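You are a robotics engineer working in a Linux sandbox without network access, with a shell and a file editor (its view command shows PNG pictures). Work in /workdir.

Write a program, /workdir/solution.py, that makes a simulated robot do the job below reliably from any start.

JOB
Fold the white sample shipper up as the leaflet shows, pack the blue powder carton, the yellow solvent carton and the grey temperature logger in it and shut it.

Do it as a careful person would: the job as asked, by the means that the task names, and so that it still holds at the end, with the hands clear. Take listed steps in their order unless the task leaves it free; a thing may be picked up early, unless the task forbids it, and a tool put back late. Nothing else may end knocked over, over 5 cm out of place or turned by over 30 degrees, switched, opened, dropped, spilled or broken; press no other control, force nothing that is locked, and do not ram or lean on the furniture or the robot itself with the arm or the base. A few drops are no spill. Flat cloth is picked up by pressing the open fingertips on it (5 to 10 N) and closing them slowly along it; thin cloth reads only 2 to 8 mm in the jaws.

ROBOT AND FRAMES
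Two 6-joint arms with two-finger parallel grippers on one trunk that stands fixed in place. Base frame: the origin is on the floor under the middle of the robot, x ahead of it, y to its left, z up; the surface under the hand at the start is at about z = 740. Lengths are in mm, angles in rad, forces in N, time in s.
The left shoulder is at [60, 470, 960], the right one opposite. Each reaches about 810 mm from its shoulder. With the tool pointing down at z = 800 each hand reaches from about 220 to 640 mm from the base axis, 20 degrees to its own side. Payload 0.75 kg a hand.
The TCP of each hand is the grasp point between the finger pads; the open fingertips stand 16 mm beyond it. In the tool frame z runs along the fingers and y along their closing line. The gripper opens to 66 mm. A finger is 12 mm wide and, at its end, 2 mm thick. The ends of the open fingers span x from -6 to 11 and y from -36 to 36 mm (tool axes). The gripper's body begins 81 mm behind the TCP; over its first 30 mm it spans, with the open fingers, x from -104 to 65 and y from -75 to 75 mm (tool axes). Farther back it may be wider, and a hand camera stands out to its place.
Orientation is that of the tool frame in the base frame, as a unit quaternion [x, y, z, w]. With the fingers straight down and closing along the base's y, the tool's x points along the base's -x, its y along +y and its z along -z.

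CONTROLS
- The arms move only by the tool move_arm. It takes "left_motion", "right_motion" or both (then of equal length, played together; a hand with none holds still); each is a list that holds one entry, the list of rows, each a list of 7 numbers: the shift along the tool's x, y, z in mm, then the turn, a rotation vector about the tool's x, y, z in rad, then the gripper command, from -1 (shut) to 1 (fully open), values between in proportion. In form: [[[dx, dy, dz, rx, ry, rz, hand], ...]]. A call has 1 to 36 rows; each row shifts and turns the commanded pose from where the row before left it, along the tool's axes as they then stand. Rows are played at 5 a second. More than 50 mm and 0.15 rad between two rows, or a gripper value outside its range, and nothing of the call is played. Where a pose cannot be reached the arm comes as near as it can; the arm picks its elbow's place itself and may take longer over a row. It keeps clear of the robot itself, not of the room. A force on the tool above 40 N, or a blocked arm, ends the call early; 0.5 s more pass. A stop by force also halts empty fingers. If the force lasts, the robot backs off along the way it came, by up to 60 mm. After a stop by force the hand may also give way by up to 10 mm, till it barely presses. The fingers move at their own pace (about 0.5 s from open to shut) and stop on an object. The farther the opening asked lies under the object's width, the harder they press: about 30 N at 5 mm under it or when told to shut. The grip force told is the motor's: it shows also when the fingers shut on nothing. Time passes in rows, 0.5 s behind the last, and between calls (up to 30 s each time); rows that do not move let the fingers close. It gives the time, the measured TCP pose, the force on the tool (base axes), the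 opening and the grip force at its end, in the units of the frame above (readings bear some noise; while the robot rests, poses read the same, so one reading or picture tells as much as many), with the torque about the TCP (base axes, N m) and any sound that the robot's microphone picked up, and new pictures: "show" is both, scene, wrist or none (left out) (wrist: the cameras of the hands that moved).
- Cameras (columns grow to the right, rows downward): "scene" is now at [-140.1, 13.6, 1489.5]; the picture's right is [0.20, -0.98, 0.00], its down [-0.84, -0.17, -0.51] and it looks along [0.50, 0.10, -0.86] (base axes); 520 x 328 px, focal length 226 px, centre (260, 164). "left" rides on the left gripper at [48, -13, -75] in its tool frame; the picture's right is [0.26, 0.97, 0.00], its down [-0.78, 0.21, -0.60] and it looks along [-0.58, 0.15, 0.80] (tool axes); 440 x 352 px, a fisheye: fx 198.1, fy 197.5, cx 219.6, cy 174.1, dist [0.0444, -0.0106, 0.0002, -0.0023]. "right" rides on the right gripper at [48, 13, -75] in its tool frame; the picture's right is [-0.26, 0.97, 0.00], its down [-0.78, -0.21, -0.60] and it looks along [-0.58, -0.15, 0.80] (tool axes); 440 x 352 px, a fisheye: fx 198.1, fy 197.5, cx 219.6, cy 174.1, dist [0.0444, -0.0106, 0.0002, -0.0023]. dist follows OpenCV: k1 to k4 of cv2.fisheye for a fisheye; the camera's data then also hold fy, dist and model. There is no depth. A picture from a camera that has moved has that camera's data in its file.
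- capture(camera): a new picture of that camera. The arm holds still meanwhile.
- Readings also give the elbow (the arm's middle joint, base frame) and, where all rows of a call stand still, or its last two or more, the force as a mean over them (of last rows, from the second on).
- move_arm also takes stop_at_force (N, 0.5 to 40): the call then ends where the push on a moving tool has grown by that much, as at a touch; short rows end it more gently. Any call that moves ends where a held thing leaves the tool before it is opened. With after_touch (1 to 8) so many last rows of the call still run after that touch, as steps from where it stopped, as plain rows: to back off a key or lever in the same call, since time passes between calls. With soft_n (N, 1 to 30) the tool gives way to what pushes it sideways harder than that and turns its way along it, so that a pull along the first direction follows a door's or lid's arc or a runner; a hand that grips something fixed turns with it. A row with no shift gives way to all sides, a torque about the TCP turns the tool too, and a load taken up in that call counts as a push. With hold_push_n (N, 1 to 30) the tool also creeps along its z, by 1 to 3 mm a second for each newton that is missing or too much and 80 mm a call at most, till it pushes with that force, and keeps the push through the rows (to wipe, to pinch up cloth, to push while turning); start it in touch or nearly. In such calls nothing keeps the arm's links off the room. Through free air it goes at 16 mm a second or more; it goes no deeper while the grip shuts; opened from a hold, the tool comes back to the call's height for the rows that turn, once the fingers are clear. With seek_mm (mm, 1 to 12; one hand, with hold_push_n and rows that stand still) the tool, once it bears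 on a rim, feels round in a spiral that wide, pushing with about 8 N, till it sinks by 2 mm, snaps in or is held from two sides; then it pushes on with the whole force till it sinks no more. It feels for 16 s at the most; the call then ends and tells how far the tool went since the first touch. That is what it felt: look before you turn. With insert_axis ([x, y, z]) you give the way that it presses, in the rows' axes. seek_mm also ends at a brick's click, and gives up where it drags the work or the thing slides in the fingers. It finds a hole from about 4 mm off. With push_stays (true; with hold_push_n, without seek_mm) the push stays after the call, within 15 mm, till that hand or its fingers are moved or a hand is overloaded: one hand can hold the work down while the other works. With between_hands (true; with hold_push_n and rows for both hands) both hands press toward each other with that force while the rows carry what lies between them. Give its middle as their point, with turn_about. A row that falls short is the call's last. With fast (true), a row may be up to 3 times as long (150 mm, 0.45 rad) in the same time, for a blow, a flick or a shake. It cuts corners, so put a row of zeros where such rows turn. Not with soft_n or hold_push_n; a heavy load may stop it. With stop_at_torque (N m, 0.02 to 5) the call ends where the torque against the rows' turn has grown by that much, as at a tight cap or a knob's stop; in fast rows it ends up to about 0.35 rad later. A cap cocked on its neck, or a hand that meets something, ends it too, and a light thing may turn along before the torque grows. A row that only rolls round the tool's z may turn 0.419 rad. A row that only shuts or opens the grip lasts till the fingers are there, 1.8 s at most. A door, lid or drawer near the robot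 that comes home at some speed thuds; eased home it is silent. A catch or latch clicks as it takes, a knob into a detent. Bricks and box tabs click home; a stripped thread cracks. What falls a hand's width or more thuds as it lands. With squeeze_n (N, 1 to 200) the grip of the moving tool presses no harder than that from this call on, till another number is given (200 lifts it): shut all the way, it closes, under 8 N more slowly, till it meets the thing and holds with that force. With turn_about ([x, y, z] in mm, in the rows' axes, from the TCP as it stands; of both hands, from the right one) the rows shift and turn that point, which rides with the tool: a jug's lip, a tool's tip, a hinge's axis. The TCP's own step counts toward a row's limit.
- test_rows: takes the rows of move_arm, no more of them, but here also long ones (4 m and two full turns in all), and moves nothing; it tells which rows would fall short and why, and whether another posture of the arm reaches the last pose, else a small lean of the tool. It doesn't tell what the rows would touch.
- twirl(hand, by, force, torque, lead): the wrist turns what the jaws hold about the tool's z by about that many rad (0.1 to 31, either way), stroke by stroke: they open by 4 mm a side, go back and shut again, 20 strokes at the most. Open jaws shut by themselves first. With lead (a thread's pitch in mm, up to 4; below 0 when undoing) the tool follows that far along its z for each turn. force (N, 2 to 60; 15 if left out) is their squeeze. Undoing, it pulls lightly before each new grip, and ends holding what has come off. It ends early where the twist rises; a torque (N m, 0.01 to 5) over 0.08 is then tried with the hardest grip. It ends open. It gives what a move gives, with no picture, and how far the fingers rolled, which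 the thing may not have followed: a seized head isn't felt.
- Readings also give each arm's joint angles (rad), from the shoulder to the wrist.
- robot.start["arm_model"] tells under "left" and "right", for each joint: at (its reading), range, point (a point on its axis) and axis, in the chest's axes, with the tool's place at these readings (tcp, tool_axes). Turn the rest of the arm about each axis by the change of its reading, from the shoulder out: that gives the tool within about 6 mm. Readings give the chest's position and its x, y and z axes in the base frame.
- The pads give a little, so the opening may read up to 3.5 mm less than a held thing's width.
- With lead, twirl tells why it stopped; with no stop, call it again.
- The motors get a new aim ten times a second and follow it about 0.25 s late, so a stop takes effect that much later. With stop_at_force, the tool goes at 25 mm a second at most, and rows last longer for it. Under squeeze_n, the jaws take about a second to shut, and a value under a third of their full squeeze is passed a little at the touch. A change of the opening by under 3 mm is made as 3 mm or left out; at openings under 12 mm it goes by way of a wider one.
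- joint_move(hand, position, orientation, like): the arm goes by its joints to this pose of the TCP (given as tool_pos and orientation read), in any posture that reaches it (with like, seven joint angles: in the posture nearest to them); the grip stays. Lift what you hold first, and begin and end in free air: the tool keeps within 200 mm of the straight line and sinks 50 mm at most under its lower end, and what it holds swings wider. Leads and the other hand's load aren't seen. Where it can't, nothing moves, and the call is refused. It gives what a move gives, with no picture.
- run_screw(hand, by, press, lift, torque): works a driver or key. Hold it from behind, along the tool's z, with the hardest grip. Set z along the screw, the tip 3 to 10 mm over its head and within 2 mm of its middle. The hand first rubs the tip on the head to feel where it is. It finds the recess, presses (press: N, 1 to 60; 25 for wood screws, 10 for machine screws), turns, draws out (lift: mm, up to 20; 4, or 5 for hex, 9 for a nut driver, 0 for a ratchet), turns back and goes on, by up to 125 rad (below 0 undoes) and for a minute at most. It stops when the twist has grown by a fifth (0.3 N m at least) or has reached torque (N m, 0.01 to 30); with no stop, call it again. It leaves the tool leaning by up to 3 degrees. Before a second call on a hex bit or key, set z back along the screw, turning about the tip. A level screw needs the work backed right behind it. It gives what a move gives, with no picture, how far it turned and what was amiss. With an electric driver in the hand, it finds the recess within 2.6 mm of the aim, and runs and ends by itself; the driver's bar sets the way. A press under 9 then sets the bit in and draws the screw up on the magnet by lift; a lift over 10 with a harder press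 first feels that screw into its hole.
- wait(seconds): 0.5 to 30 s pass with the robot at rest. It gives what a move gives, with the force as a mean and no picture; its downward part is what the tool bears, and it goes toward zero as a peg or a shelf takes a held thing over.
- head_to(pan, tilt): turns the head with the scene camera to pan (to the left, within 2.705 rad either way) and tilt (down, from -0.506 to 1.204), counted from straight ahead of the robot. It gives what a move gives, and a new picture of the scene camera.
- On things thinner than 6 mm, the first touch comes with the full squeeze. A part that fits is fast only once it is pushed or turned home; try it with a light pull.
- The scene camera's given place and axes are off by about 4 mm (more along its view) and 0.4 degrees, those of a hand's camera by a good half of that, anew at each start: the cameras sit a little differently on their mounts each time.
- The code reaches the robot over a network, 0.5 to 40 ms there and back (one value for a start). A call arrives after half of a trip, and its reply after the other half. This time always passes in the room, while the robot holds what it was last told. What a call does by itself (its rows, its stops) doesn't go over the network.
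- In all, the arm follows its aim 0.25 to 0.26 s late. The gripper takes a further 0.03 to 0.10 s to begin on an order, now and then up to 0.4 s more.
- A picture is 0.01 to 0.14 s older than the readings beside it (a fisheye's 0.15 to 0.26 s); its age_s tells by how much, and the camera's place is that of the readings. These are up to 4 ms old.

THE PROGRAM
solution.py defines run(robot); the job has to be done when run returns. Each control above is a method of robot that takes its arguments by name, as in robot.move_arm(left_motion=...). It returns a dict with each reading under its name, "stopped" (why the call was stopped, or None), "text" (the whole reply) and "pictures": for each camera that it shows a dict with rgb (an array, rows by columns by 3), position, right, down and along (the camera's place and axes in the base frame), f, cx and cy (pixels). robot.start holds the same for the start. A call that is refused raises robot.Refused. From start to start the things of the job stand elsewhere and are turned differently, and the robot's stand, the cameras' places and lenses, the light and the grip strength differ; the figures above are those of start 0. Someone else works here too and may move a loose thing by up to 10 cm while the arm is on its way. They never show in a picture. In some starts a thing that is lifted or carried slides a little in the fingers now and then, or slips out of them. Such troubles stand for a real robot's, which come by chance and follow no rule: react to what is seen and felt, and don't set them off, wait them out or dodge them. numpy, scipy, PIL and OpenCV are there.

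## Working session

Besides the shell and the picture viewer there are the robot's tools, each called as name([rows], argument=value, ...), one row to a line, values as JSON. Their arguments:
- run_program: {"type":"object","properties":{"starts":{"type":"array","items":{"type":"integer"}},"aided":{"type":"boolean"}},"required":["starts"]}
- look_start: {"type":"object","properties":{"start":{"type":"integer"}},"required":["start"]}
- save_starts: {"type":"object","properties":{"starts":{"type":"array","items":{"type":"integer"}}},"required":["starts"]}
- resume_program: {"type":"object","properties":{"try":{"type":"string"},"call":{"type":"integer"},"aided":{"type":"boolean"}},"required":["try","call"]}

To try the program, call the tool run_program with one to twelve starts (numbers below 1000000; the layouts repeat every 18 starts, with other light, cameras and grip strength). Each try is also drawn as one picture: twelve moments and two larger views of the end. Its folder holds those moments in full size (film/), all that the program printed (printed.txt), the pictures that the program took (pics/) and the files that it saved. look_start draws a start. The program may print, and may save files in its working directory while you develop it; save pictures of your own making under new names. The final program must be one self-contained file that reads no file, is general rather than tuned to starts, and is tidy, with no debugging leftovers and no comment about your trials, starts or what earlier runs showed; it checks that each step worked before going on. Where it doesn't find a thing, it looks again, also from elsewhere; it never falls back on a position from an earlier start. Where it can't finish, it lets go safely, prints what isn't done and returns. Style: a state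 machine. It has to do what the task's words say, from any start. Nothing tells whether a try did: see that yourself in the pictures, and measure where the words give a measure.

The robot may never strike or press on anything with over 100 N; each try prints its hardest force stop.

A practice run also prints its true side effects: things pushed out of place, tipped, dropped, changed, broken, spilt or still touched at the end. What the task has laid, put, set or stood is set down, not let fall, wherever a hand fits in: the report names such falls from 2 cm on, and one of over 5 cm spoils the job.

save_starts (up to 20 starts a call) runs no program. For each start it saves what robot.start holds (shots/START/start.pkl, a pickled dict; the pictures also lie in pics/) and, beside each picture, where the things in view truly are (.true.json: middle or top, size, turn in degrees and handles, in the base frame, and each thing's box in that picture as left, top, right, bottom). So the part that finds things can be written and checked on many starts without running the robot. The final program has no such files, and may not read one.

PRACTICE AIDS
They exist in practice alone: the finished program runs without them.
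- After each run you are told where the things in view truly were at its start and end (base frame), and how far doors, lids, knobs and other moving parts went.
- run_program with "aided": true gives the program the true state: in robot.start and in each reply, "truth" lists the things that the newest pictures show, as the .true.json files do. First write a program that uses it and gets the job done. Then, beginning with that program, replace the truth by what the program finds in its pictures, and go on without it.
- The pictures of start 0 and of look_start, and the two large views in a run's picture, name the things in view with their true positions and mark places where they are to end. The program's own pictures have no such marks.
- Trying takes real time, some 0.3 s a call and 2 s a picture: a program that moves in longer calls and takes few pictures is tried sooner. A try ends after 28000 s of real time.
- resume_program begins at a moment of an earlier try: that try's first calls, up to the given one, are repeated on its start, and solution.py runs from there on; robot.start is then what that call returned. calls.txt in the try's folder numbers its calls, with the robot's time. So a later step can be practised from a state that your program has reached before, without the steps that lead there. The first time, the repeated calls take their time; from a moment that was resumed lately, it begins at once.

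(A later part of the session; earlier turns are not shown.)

```bash
cd /workdir && ls && cat b.sh && wc -l fin/*.py && cat fin/c_arm.py
```

```text
b.sh
calfit.py
clear.py
dry.py
dry2.py
e1.py
e10.py
e11.py
e12.py
e13.py
e14.py
e15.py
e1b.py
e2.py
e3.py
e4.py
e5.py
e6.py
e7.py
e8.py
e9.py
fast.py
fin
flatfit.py
fric.py
fric2.py
fric3.py
harness.py
lay.py
lg.sh
m.sh
mc.py
mk.sh
mo.py
mont.py
p1.py
p2.py
pics
plan.py
refine.py
runs
shots
solution.py
src
start0
t1.py
t2.py
t3.py
t4.py
t5.py
t6.py
t7.py
tmp
tune.py
tune2.py
tv.py
vis.py
#!/bin/bash
# ./b.sh            -> final program ; ./b.sh "OPTS" -> practice build with harness
cd /workdir; : > solution.py
for f in fin/[a-f]_*.py; do [ -s solution.py ] && printf '\n\n' >> solution.py; cat $f >> solution.py; done
if [ -n "$1" ]; then printf '\n\nOPT = dict(%s)\n' "$1" >> solution.py; cat harness.py >> solution.py; fi
python3 -c "import ast;ast.parse(open('solution.py').read())" && wc -l solution.py
  286 fin/a_geo.py
  433 fin/b_vis.py
  289 fin/c_arm.py
  219 fin/d_cell.py
  349 fin/e_ops.py
  506 fin/f_job.py
 2082 total
# ---------------------------------------------------------------------------- the arms

OPEN = 66.0
TIP = np.array([5.0, 0.0, 16.0])
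PLATE_EDGE, PLATE_TOP = 185.0, 832.0
NO_FORCE = np.zeros(3)
ROWS_PER_CALL = 36
STRETCHED = 42


class Setback(Exception):
    """A step has not worked."""


class Unreachable(Setback):
    """A planned motion is beyond the arm, or its way is not free."""


class Slip(Setback):
    """The robot has stopped because something left the fingers."""


def pointing(heading, lean=(0, 0)):
    """Fingers down, the tool's x toward the heading, and the wrist leaning toward x and y."""
    return rot([-lean[1], lean[0], 0]) @ rz(heading) @ np.diag([1.0, -1.0, -1.0])


def tips_at(point, R, beside=0):
    """The tool pose that has the fingertips' middle, or a spot beside it on the closing line, at a point."""
    return Pose(np.asarray(point) - R @ (TIP + [0, beside, 0]), R)


def steps_to(first, last, step):
    """Evenly spaced values that lead from the first to the last, without the first."""
    return np.linspace(first, last, max(1, int(np.ceil(abs(last - first) / step))) + 1)[1:]


def cuboid(xs, ys, zs):
    return np.array(list(itertools.product(xs, ys, zs)), float)


def plate_gap(points):
    """How far points stay in front of the plate that carries the arms, or above it."""
    return np.maximum(points[:, 0] - PLATE_EDGE, points[:, 2] - PLATE_TOP).min()


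@functools.lru_cache(maxsize=None)
def hand_shape(width):
    """The gripper in its tool frame: the faces of its convex parts, and points all over them."""
    finger = np.vstack([cuboid((0, 10), (0, 2), (16,)), cuboid((-26, 28), (0, 28), (-55,)),
                        cuboid((-22, 20), (4, 26), (-80,))]) + [0, width / 2, 0]
    parts = [finger, finger * [1, -1, 1],
             cuboid((-18, 15), (-75, 75), (-103, -80)), cuboid((-35, 22), (-28, 28), (-215, -95)),
             cuboid((-104, -35), (-22, 22), (-142, -97)), cuboid((15, 64), (-24, 24), (-96, -70))]
    between = np.array([a + (b - a) * k / 8 for part in parts for a, b in itertools.combinations(part, 2)
                        for k in range(1, 8)])
    between = between[np.unique((between / 14).round(), axis=0, return_index=True)[1]]
    return [np.unique(ConvexHull(part).equations.round(4), axis=0) for part in parts], np.vstack(parts + [between])


class Arm:
    """One arm's planned state, and the commands that get its soft, sticky joints there.

    Joint angles are kept as they would read; `offsets` lead from them to the true angles.
    """

    STIFFNESS = np.array([146, 250, 230, 60, 100, 10.4]) * RAD
    SAG = np.array([0, 0.19, 0.12, 1.0, 0.4, 0])
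    DRY_FRICTION = np.array([0.13, 0.38, 0.36, 0.1, 0.2, 0.1])
    LOAD_FRICTION = np.array([0, 0.105, 0, 0, 0, 0])

    def __init__(self, side):
        self.side, self.sign = side, SIGN[side]
        self.offsets, self.slip = np.zeros(6), np.zeros(6)
        self.q = self.command = None
        self.width, self.force = OPEN, NO_FORCE
        self.rest = Pose((290, -450 * self.sign, 1000), pointing(180))

    def path(self):
        return Path(self)

    def pose_at(self, q):
        return forward(self.side, q + self.offsets)

    def solve(self, pose):
        q = inverse(self.side, pose)
        if q is None or (q - self.offsets < JOINT_LOW).any() or (q - self.offsets > JOINT_HIGH).any():
            raise Unreachable(f'the {self.side} arm does not reach {pose.p.round()}')
        return q - self.offsets

    def jacobian(self, q, point=TIP):
        """How a point of the tool moves, and how the tool turns, with each joint (per radian)."""
        tool, axes, origins = chain(self.side, q + self.offsets)
        return np.vstack([np.cross(axes, tool @ point - origins).T, axes.T])

    def points(self):
        """Points all over the hand and the forearm."""
        tool, _, origins = chain(self.side, self.q + self.offsets)
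        forearm = np.linspace(origins[2], origins[3], 15)[:, None] + cuboid(*[(-22, 22)] * 3)
        return np.vstack([tool @ hand_shape(2 * round(self.width / 2))[1], forearm.reshape(-1, 3)])

    def clears_plate(self, q, width):
        """Whether the hand keeps off the robot's plate, both truly and as the robot reckons."""
        own = hand_shape(2 * round(width / 2))[1]
        return all(plate_gap(forward(self.side, angles) @ own) > 4 for angles in (q, q + self.offsets))

    def clearance(self, q, width, points):
        """The gap between the hand or forearm and these points, the robot's plate or the table."""
        tool, _, origins = chain(self.side, q + self.offsets)
        faces, own = hand_shape(2 * round(width / 2))
        placed = tool @ own
        gaps = [plate_gap(placed) + 10, placed[own[:, 2] < -50, 2].min() - TABLE]
        local = tool.inverse() @ points
        local = local[np.linalg.norm(local - [0, 0, -100], axis=1) < 190]
        gaps += [(local @ part[:, :3].T + part[:, 3]).max(1).min(initial=60) for part in faces]
        way = unit(origins[3] - origins[2])
        nearest = origins[2] + np.clip((points - origins[2]) @ way, 0, FOREARM)[:, None] * way
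        return min(*gaps, np.linalg.norm(points - nearest, axis=1).min(initial=100) - 35)

    def aim(self, q, force, lead):
        """The pose to command so that the arm stands at q and its fingertips exert the force."""
        self.slip = np.clip(self.slip + lead + (q - self.q) / 0.1, -1, 1)
        self.q, self.force = q, force
        tool, axes, origins = chain(self.side, q)
        masses = ((1, origins[1:3].mean(0), 0.8), (2, origins[2:4].mean(0), 0.7), (5, origins[3] + tool.R[:, 2] * 70, 0.9))
        weight = sum(np.cross(axes, centre - origins)[:, 2] * (np.arange(6) <= link) * mass
                     for link, centre, mass in masses) * -9.81e-3
        push = force @ self.jacobian(q)[:3] / 1000
        friction = self.slip * (self.DRY_FRICTION + self.LOAD_FRICTION * abs(weight - push))
        return forward(self.side, q - self.SAG * weight + push / self.STIFFNESS + friction)

    def row(self, target, width):
        step = self.command.inverse() @ target
        self.command, self.width = target, width
        return [float(value) for value in (*step.p, *rotvec(step.R) * RAD, 2 * width / OPEN - 1)]


class Path:
    """A motion of one arm, built up row by row: joint angles, opening and force at the fingertips."""

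    def __init__(self, arm):
        self.arm, self.q, self.width, self.force = arm, arm.q, arm.width, arm.force
        self.steps = []

    @property
    def pose(self):
        return self.arm.pose_at(self.q)

    def _add(self, q, lead=0):
        self.q = q
        self.steps.append((q, self.width, self.force, lead))

    def to(self, pose, force=None):
        """One row to a pose close by."""
        q = self.arm.solve(pose)
        if abs(q - self.q).max() > 60:
            raise Unreachable(f'the {self.arm.side} wrist would flip over')
        self.force = self.force if force is None else np.array(force, float)
        self._add(q)
        return self

    def line(self, pose, step=25, force=None):
        start, first = self.pose, self.force
        shift, turn = start.distance(pose)
        for part in steps_to(0, 1, 1 / max(shift / step, turn / min(6.3, 0.57 * step), 1)):
            self.to(start.toward(pose, part), None if force is None else first + (force - first) * part)
        return self

    def by(self, shift, step=25):
        return self.line(self.pose.shifted(shift), step)

    def back(self, distance):
        """Withdraw along the fingers."""
        return self.by(-distance * self.pose.R[:, 2])

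    def swing(self, pose):
        """Go to a pose by the joints."""
        start, goal = self.q, self.arm.solve(pose)
        poses = [self.arm.pose_at(q) for q in np.linspace(start, goal, 9)]
        pace = (np.array([a.distance(b) for a, b in zip(poses, poses[1:])]) / [40, 7.8]).max()
        for part in steps_to(0, 1, 1 / max(8 * pace, 1)):
            self._add(start + (goal - start) * part)
        return self

    def grip(self, width, rows=0):
        self.width = width
        return self.pause(rows)

    def press(self, force, rows=3):
        for value in np.linspace(self.force, force, rows + 1)[1:]:
            self.force = value
            self._add(self.q)
        return self

    def ease(self, way, rows):
        """Take up the joints' friction for a motion that will set off this way."""
        lead = np.sign(np.linalg.solve(self.arm.jacobian(self.q), [*way, 0, 0, 0]).round(5)) * 2 / rows
        for _ in range(rows):
            self._add(self.q, lead)
        return self

    def pause(self, rows):
        for _ in range(rows):
            self._add(self.q)
        return self

    def gaps(self, points):
        return np.array([self.arm.clearance(q, width, points) for q, width, _, _ in self.steps])


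class Rig:
    """Plays paths on the robot and keeps its newest readings."""

    def __init__(self, robot):
        self.robot, self.reply, self.clicks = robot, robot.start, 0
        self.left, self.right = self.arms = Arm('left'), Arm('right')

    def call(self, name, **arguments):
        try:
            reply = getattr(self.robot, name)(**arguments)
        except self.robot.Refused as refusal:
            raise Unreachable(str(refusal)) from None
        self.reply = {**self.reply, **reply}
        self.clicks += sum(line.count('click') for line in reply['text'].splitlines() if line.startswith('heard'))
        return reply

    def joints(self, arm):
        return np.delete(self.reply[arm.side + '_joint angles'], 2) / RAD

    def tool(self, arm):
        """Where the tool truly is, by the readings."""
        return arm.pose_at(self.joints(arm))

    def opening(self, arm):
        return self.reply[arm.side + '_width']

    def settle(self, arm, pose):
        """Go to a pose in free air by the robot's own planner, which makes the commanded pose known."""
        like = np.insert(arm.solve(pose), 2, 0) * RAD
        reply = self.call('joint_move', hand=arm.side, position=pose.p.tolist(),
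                          orientation=Rotation.from_matrix(pose.R).as_quat().tolist(), like=like.tolist())
        if reply['stopped']:
            raise Setback(f"a move ended early: {reply['stopped']}")
        arm.command, arm.q, arm.force, arm.slip = pose, self.joints(arm), NO_FORCE, np.zeros(6)

    def regain(self, arm, width):
        """After a move that ended early: set the opening, draw back from wherever the hand is, and settle."""
        tool, grip = read_tool(self.reply, arm.side), 2 * width / OPEN - 1
        inward = unit(shoulder(arm.side) - tool.p) * (self.joints(arm)[2] < STRETCHED)
        away = unit(tool.R[2] - UP + tool.R.T @ inward) * 15 * (tool.p[2] < TABLE + 190)
        rows = [[0, 0, 0, 0, 0, 0, grip]] * 4 + [[*away.tolist(), 0, 0, 0, grip]] * 5
        self.call('move_arm', squeeze_n=200, **{arm.side + '_motion': [rows]})
        arm.width = width
        try:
            self.settle(arm, read_tool(self.reply, arm.side).shifted(12 * UP))
        except Unreachable:
            self.settle(arm, arm.rest)

    def set_down(self, arm):
        """Lower what a hand holds until it touches."""
        tool = read_tool(self.reply, arm.side)
        rows = [[*(-5 * tool.R[2]).tolist(), 0, 0, 0, -1]] * int(np.clip((tool.p[2] - TABLE - 20) / 5, 1, ROWS_PER_CALL))
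        self.call('move_arm', stop_at_force=15, **{arm.side + '_motion': [rows]})

    def play(self, *paths, show='none', **options):
        length = max(len(path.steps) for path in paths)
        motions = {path.arm.side + '_motion': [] for path in paths}
        for steps in zip(*(path.pause(length - len(path.steps)).steps for path in paths)):
            moves = [(path.arm, path.arm.command, path.arm.aim(q, force, lead), width)
                     for path, (q, width, force, lead) in zip(paths, steps)]
            pieces = int((np.array([start.distance(end) for _, start, end, _ in moves]) / [49, 8.5]).max()) + 1
            for (arm, start, end, width), rows in zip(moves, motions.values()):
                rows += [arm.row(start.toward(end, (k + 1) / pieces), width) for k in range(pieces)]
        while rows:
            part = {name: [rows[:ROWS_PER_CALL]] for name, rows in motions.items()}
            for rows in motions.values():
                del rows[:ROWS_PER_CALL]
            reply = self.call('move_arm', show='none' if rows else show, **options, **part)
            short = [line for line in reply['text'].splitlines() if 'out of reach' in line]
            if 'left the tool' in (reply['stopped'] or ''):
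                for arm in self.arms:
                    arm.command = read_tool(reply, arm.side)
                raise Slip('something has left the fingers')
            if reply['stopped'] or short:
                raise Setback(f"a move ended early: {reply['stopped'] or short[0]}")
        return reply

    def wait(self, seconds):
        self.call('wait', seconds=seconds)
```

```bash
cd /workdir && cat fin/e_ops.py
```

```text
# ---------------------------------------------------------------------------- handling card and items

SPRING_BACK = 0.6
SETTING_TIME = 8
RIM_Y, RIM_Z, WALL_GRIP_X = -55.6, 46.0, 22
FRONT_CHAIN = ('front wall', 'wall top', 'inner wall')


class SideWall:
    """Raises a side wall off the table, with the outer finger of an open hand on its far edge.

    The edge is too thin to get under, so the finger first grips it by friction and lifts it as far
    as it will go. That leaves a gap, and the next pass takes the wall all the way over.
    """

    LENGTH, WIDTH, SQUEEZE, CREASE_TORQUE, Y, UPRIGHT = 43.5, 46, 4, 100, 15, 87

    def __init__(self, cell, arm):
        self.cell, self.rig, self.arm = cell, cell.rig, arm
        self.panel, self.floor = arm.side + ' side', 0.0

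    def finger(self, out, up, width=WIDTH, lean=8):
        """The pose with the outer fingertip so far out from the crease and above the table."""
        sign = self.arm.sign
        return self.cell.over((sign * (86.5 + out), self.Y, self.floor + up), -90, (sign * lean, 0), -sign * width / 2)

    def force(self, angle, inward, around):
        """A force along the wall toward its crease, and round the crease."""
        out = self.arm.sign * level(self.cell.box['yaw'])
        return around * (UP * cos(angle) - out * sin(angle)) - inward * (out * cos(angle) + UP * sin(angle))

    def bite(self):
        """Set the finger on the table and close it against the edge."""
        edge, beside = self.LENGTH * cos(self.cell.box[self.panel]), -self.arm.sign * (self.WIDTH / 2 + 1)
        path = self.arm.path().grip(self.WIDTH).line(self.finger(edge + 7, 12)).line(self.finger(edge + 7, -1), 4)
        self.rig.play(path.press(-2 * UP, 2), squeeze_n=200)
        self.cell.feel(self.arm, 0, beside)
        self.floor = (self.rig.tool(self.arm) @ (TIP + [0, beside, 0]))[2] - TABLE
        path = self.arm.path().grip(0).line(self.finger(edge + 1, 0), 2, self.force(0, 2 * self.SQUEEZE, -2.5))
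        self.rig.play(path.pause(2), squeeze_n=self.SQUEEZE)

    def lift(self):
        path = self.arm.path().ease(UP, 3)
        for angle in (1, 3, 7, 13, 21, 30, 38, 45):
            around = self.CREASE_TORQUE / self.LENGTH * min(1, angle / 8) * max(0, 1 - angle / 40)
            path.line(self.finger(self.LENGTH * cos(angle), self.LENGTH * sin(angle)),
                      force=self.force(0, 2 * self.SQUEEZE, around))
        self.rig.play(path.pause(8))
        self.rig.play(self.arm.path().grip(OPEN).press(NO_FORCE, 2), squeeze_n=200)

    def behind(self, angle, gap=0, overlap=10):
        """The pose with the outer finger behind the wall, reaching a little beyond its edge."""
        lean = np.interp(angle, (30, 75), (12, 25))
        slope = max(angle, 90 - lean)
        out = self.LENGTH * cos(angle) + CARD / 2 * sin(angle) - overlap * cos(slope) + gap
        up = self.LENGTH * sin(angle) + CARD / 2 * (1 - cos(angle)) - overlap * sin(slope)
        return self.finger(out, max(up, 1.5), self.opening(angle), lean)

    @staticmethod
    def opening(angle):
        return np.interp(angle, (50, 90), (40, 20))

    def push(self, angle):
        """The force that holds the wall at an angle; far over, its ears bear on the blank and add to it."""
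        return self.CREASE_TORQUE / (self.LENGTH - 10) + np.interp(angle, (128, 147), (0, 4.5))

    def turn_over(self, top):
        start = self.cell.box[self.panel]
        path = self.arm.path().grip(self.opening(start)).line(self.behind(start, 12), 14)
        path.line(self.behind(start), 4, self.force(0, 3, 0))
        for angle in steps_to(start, top, 7):
            path.grip(self.opening(angle))
            path.line(self.behind(angle), force=self.force(angle, 3 * max(0, 1 - angle / 65), self.push(angle)))
        self.rig.play(path, squeeze_n=200)
        self.rig.wait(SETTING_TIME)
        path, rest = self.arm.path(), SPRING_BACK * top
        for angle in steps_to(top, rest - 20, 14):
            path.grip(self.opening(angle))
            path.line(self.behind(angle), force=self.force(angle, 0, np.interp(angle, (rest, top), (0, self.push(angle)))))
        self.rig.play(path)

    def work(self):
        """Make passes until the wall stands."""
        cell, hover = self.cell, lambda: self.finger(self.LENGTH + 7, 55)
        cell.track(cell.look(cell.route(self.arm, hover(), self.WIDTH)))
        for attempt in range(7):
            if cell.box[self.panel] > self.UPRIGHT - attempt:
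                return
            if cell.box[self.panel] < 14:
                self.bite()
                self.lift()
                angles = (0, 14, 28, 42)
            else:
                self.turn_over(152 if cell.box[self.panel] > 75 else 148)
                cell.box.expect({f'{self.arm.side} {end} ear': -10 for end in ('front', 'back')}, 8)
                angles = (86, 60, 35, 15)
            views = cell.look(self.arm.path().grip(self.WIDTH).line(hover()))
            cell.track(views, [{self.panel: angle} for angle in angles])
        if cell.box[self.panel] < self.UPRIGHT - 12:
            raise Setback(f'the {self.panel} stays down')


class InnerWall:
    """Pushes the front wall up, rolls the inner wall over it and brings its tabs to their slots.

    One finger does the pushing, and the other comes down outside the front wall. If the panels
    are bent already, that outer finger holds the front wall up from the start.
    """

    INSIDE, THICKNESS, LOW = -50.7, 9.7, 11

    def __init__(self, cell, arm):
        self.cell, self.rig, self.arm = cell, cell.rig, arm

    def finger(self, y, z, width, lean=0):
        """The pose with the inner fingertip at a point of the box's cross section."""
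        return self.cell.over((WALL_GRIP_X, y, z), 180, (0, -lean), width / 2)

    def force(self, inward, up):
        return self.cell.box.pose.R @ [0, inward, up]

    @staticmethod
    def on_face(angle, reach):
        """The point of the inner wall at a reach from its crease, when it has turned so far from upright."""
        crease = np.interp(angle, (0, 90, 100), (-60, -58, -52.5))
        return crease + reach * sin(angle) - 1.5 * cos(angle), 44.4 + reach * cos(angle) + 1.5 * sin(angle)

    def roll_flat(self):
        """Get under the three flat panels, stand them upright, and turn the inner wall till it hangs in the tray."""
        def under(angle, width, lean):
            reach = np.interp(angle, (0, 40), (86, 79))
            return self.finger(-63 - reach * cos(angle), 1 + reach * sin(angle), width, lean)

        cell = self.cell
        cell.track(cell.look(cell.route(self.arm, self.finger(-180, 70, 0, 25), 0)))
        start = max(3, min(cell.box['front wall'], 50) - 14)
        path = self.arm.path().line(self.finger(-180, 25, 0, 25)).line(under(start, 0, 25), 10)
        for angle in steps_to(start, 88, 7):
            width, lean = np.interp(angle, (55, 88), (0, 46)), np.interp(angle, (35, 88), (25, 0))
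            path.grip(width).line(under(angle, width, lean), force=1.5 * self.force(sin(angle), cos(angle)))
        for angle in (*range(0, 90, 15), *range(90, 141, 10)):
            y, z = self.on_face(angle, 35 if angle <= 90 else 36)
            width = min(OPEN, y + np.interp(angle, (60, 90, 120, 140), (140, 88, 90, 74)))
            push = self.force(cos(angle), -sin(angle)) * (3 if angle <= 90 else 5)
            path.grip(width).line(self.finger(y, z, width), force=push)
        self.rig.play(path.grip(37).line(self.finger(-29, self.LOW + 2, 37), 3, self.force(-2, -4)).pause(2))

    def roll_bent(self):
        """Take the bent panels between the open fingers, stand the front wall upright and turn the inner wall in."""
        cell, fork = self.cell, lambda back, up=0: self.finger(-33 - back, 71 + up, 46, 58)
        cell.track(cell.look(cell.route(self.arm, fork(65, 30), 46)))
        path = self.arm.path().line(fork(60, -4)).line(fork(30, -7), 10).line(fork(12, -2), 6, self.force(4, 0))
        self.rig.play(path.line(fork(0), 4, self.force(6, 0)).pause(2))
        for angle in (*range(50, 121, 10), *range(125, 166, 5)):
            y, z = self.on_face(angle, np.interp(angle, (50, 90, 120, 165), (35, 27, 25, 33)))
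            span = (y - np.interp(z, (20, 35), (-62, -57)), max(0, z - 32))
            width, push = np.hypot(*span), self.force(np.interp(angle, (120, 165), (5, 3)) + 3 * cos(angle), -3)
            path = self.arm.path().grip(width).line(self.finger(y, z, width, bearing(span)), force=push)
            with contextlib.suppress(Slip):
                self.rig.play(path, cell.left.path())

    def straddle(self):
        """Lower the open fingers over the doubled wall."""
        cell, at = self.cell, lambda z: self.finger(RIM_Y + 18, z, 36)
        cell.track(cell.look(cell.route(self.arm, at(85), 36)))
        self.rig.play(self.arm.path().line(at(self.LOW + 3), 12))

    def excess(self):
        """How far the fingertips stand above the height at which they best shut the walls."""
        return (self.rig.tool(self.arm) @ TIP)[2] - TABLE - self.LOW

    def sink(self):
        """A fingertip lags as it rubs down the wall, so bring it to its height by the readings."""
        for _ in range(2):
            if self.excess() > 1.5:
                self.rig.play(self.arm.path().by(-self.excess() * UP, 2).pause(2))

    def squeeze(self):
        """Shut the fingers low on both walls; where they ride up, ease off and shut them again."""
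        for _ in range(3):
            self.sink()
            height = (self.arm.path().pose @ TIP)[2] - TABLE
            path = self.arm.path().grip(0).line(self.finger(self.INSIDE, height, self.THICKNESS), 2, self.arm.force * UP / 2)
            self.rig.play(path.pause(8), squeeze_n=200)
            if 6 < self.rig.opening(self.arm) < 10.3:
                return height
            self.rig.play(self.arm.path().grip(min(OPEN, self.rig.opening(self.arm) + 6), 3))
            if self.excess() < -4:
                break
        raise Setback('the inner wall is not folded against the front wall')

    def draw_down(self):
        """Slide the lightly shut fingers down the wall, which draws the tabs into the slots."""
        height = self.squeeze()
        path = self.arm.path().ease(-UP, 2).pause(2)
        for push in (8, 15, 21):
            z = np.interp(push, (0, 21), (height, 3.8))
            path.line(self.finger(self.INSIDE, z, self.THICKNESS), 1, -push * UP).pause(3)
        self.rig.play(path, squeeze_n=8)
        self.rig.play(self.arm.path().press(NO_FORCE, 4))
        self.rig.play(self.arm.path().grip(16, 2).line(self.finger(self.INSIDE + 3, self.LOW + 2, 16), 4), squeeze_n=200)

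    def seat(self):
        """Draw the inner wall down till the tabs click, twice at the most, and let go."""
        self.draw_down()
        if not self.rig.clicks:
            self.draw_down()
        self.rig.play(self.arm.path().grip(OPEN, 3))


class Pinch:
    """A grip on a panel by its faces: where, which way the fingers point on the blank, and which is on top."""

    def __init__(self, cell, arm, panel, spot, way, flip, depth=0):
        self.cell, self.arm, self.panel, self.depth = cell, arm, panel, depth
        axes = np.array([np.cross(UP * flip, level(way)), UP * flip, level(way)]).T
        self.grip = tips_at((*spot, CARD / 2) + depth * level(way), axes)

    def pose(self, changes=None):
        return self.cell.box.frames(changes)[self.panel] @ self.grip

    def check(self):
        if not 0.8 < self.cell.rig.opening(self.arm) < 5:
            raise Setback(f'the {self.panel} is not between the fingers')

    def take(self, width, posture=None, carried=None):
        """Slide the open fingers over the panel and shut them.

        `posture` gives angles to which the fingers bring some hinges as they shut, and `carried` is
        how the box is held off the table.
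        """
        cell, arm, moved = self.cell, self.arm, carried or Pose()
        astride = lambda back: moved @ Pose(self.pose().p, self.pose(posture).R) @ Pose((0, 0, -back))
        route = cell.route(arm, astride(45 + self.depth), width)
        if carried:
            cell.rig.play(route)
        else:
            cell.track(cell.look(route))
        path = arm.path().line(astride(0), 12).grip(0).line(moved @ self.pose(posture), 4)
        cell.rig.play(path.pause(4), squeeze_n=200)
        cell.box.expect(posture or {}, 3)
        self.check()

    def release(self):
        """Open, draw back and look."""
        return self.cell.look(self.arm.path().grip(20, 3).back(45 + self.depth))

    def fold(self, top, posture):
        """Bend the panel far over till its crease has set, and let it go at its new rest."""
        cell, path = self.cell, self.arm.path()
        start, rest = cell.box[self.panel], SPRING_BACK * top
        path.line(self.pose(posture), 6)
        for angle in steps_to(start, top, 6):
            path.line(self.pose({**posture, self.panel: angle}))
        cell.rig.play(path)
        cell.rig.wait(SETTING_TIME)
        self.check()
        path = self.arm.path()
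        for angle in steps_to(top, rest - 4, 6):
            path.line(self.pose({**posture, self.panel: angle}))
        cell.rig.play(path)
        cell.box.expect({self.panel: rest - 2}, 3)
        cell.box.loosen(posture, 4)
        cell.track(self.release(), [{self.panel: angle} for angle in (rest - 2, rest - 30, start)])


class Carry:
    """Takes an item by its long faces and sets it down at the first of some goals that can be reached.

    The hand keeps one of `GAPS` from other things; with the last, the fingers may nudge a neighbour aside.
    """

    LEANS = (0, 15, -15, 30, -30, 40, -40, 50, -50)
    GAPS = (0.5, -3)

    def __init__(self, cell, arm, item, goals, height, gap):
        self.cell, self.arm, self.item, self.goals, self.height, self.gap = cell, arm, item, goals, height, gap
        self.obstacles, self.across = cell.obstacles(arm, item.name), ITEM_SIZES[item.name][1]
        self.width = self.grip = self.goal = None

    def plan(self):
        """Choose the grip and the goal; tell whether there are any that do."""
        depth, widths = min(12, self.item.thickness - 12), (60, 46, self.across + 7)
        for lean, self.width, heading in itertools.product(self.LEANS, widths, (0, 180)):
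            self.grip = tips_at((-10 * sin(lean), 0, depth + 5 * abs(sin(lean))), pointing(heading, (lean, 0)))
            if self.possible(self.descent):
                for self.goal in self.goals:
                    if self.possible(lambda path: self.retreat(self.transfer(path))):
                        return True
        return False

    def hover(self):
        return self.item.pose @ self.grip @ Pose((0, 0, -60))

    def possible(self, plan):
        try:
            path = self.arm.path().swing(self.hover())
            del path.steps[:]
            return all(self.arm.clears_plate(q, width) and self.arm.clearance(q, width, self.obstacles) > self.gap
                       for q, width, _, _ in reversed(plan(path).steps))
        except Unreachable:
            return False

    def descent(self, path):
        return path.grip(self.width).line(self.hover()).line(self.item.pose @ self.grip, 14).pause(1)

    def transfer(self, path):
        above = lambda pose: Pose((*pose.p[:2], TABLE + self.height), pose.R) @ self.grip
        path.grip(self.across + 5).line(above(self.item.pose), 16).line(above(self.goal), 30)
        return path.line(self.goal @ self.grip, 12).pause(1)

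    def retreat(self, path):
        return path.grip(self.across + 5, 3).back(60)

    def gripped(self):
        return abs(self.cell.rig.opening(self.arm) + 1.5 - self.across) < 5

    def approach(self):
        """Bring the hand over the item and find it again from there; tell whether it can be carried."""
        cell, arm, item = self.cell, self.arm, self.item
        for _ in range(3):
            if not self.plan():
                break
            view, yaw = cell.look(cell.route(arm, self.hover(), self.width))[arm.side], item['yaw']
            if not cell.in_tray(item) and match_item(view, item, 21) < 0.35:
                raise Setback(f'the {item.name} is not where it was')
            item.state['yaw'] = yaw + wrap(item['yaw'] - yaw, 180)
            if self.possible(lambda path: self.retreat(self.transfer(self.descent(path)))):
                return True
        cell.withdraw()
        return False

    def run(self):
        cell, rig, arm, item = self.cell, self.cell.rig, self.arm, self.item
        rig.play(self.descent(arm.path()).grip(0, 5), squeeze_n=200)
        if not self.gripped():
            raise Setback(f'the {item.name} is not between the fingers')
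        path = self.transfer(arm.path())
        path.steps = [(q, 0, force, lead) for q, _, force, lead in path.steps]
        try:
            rig.play(path)
        except Setback:
            if self.gripped():
                rig.set_down(arm)
            raise
        if not self.gripped():
            raise Setback(f'the {item.name} has slipped out')
        item.put(self.goal)
        return cell.look(self.retreat(arm.path()))
```

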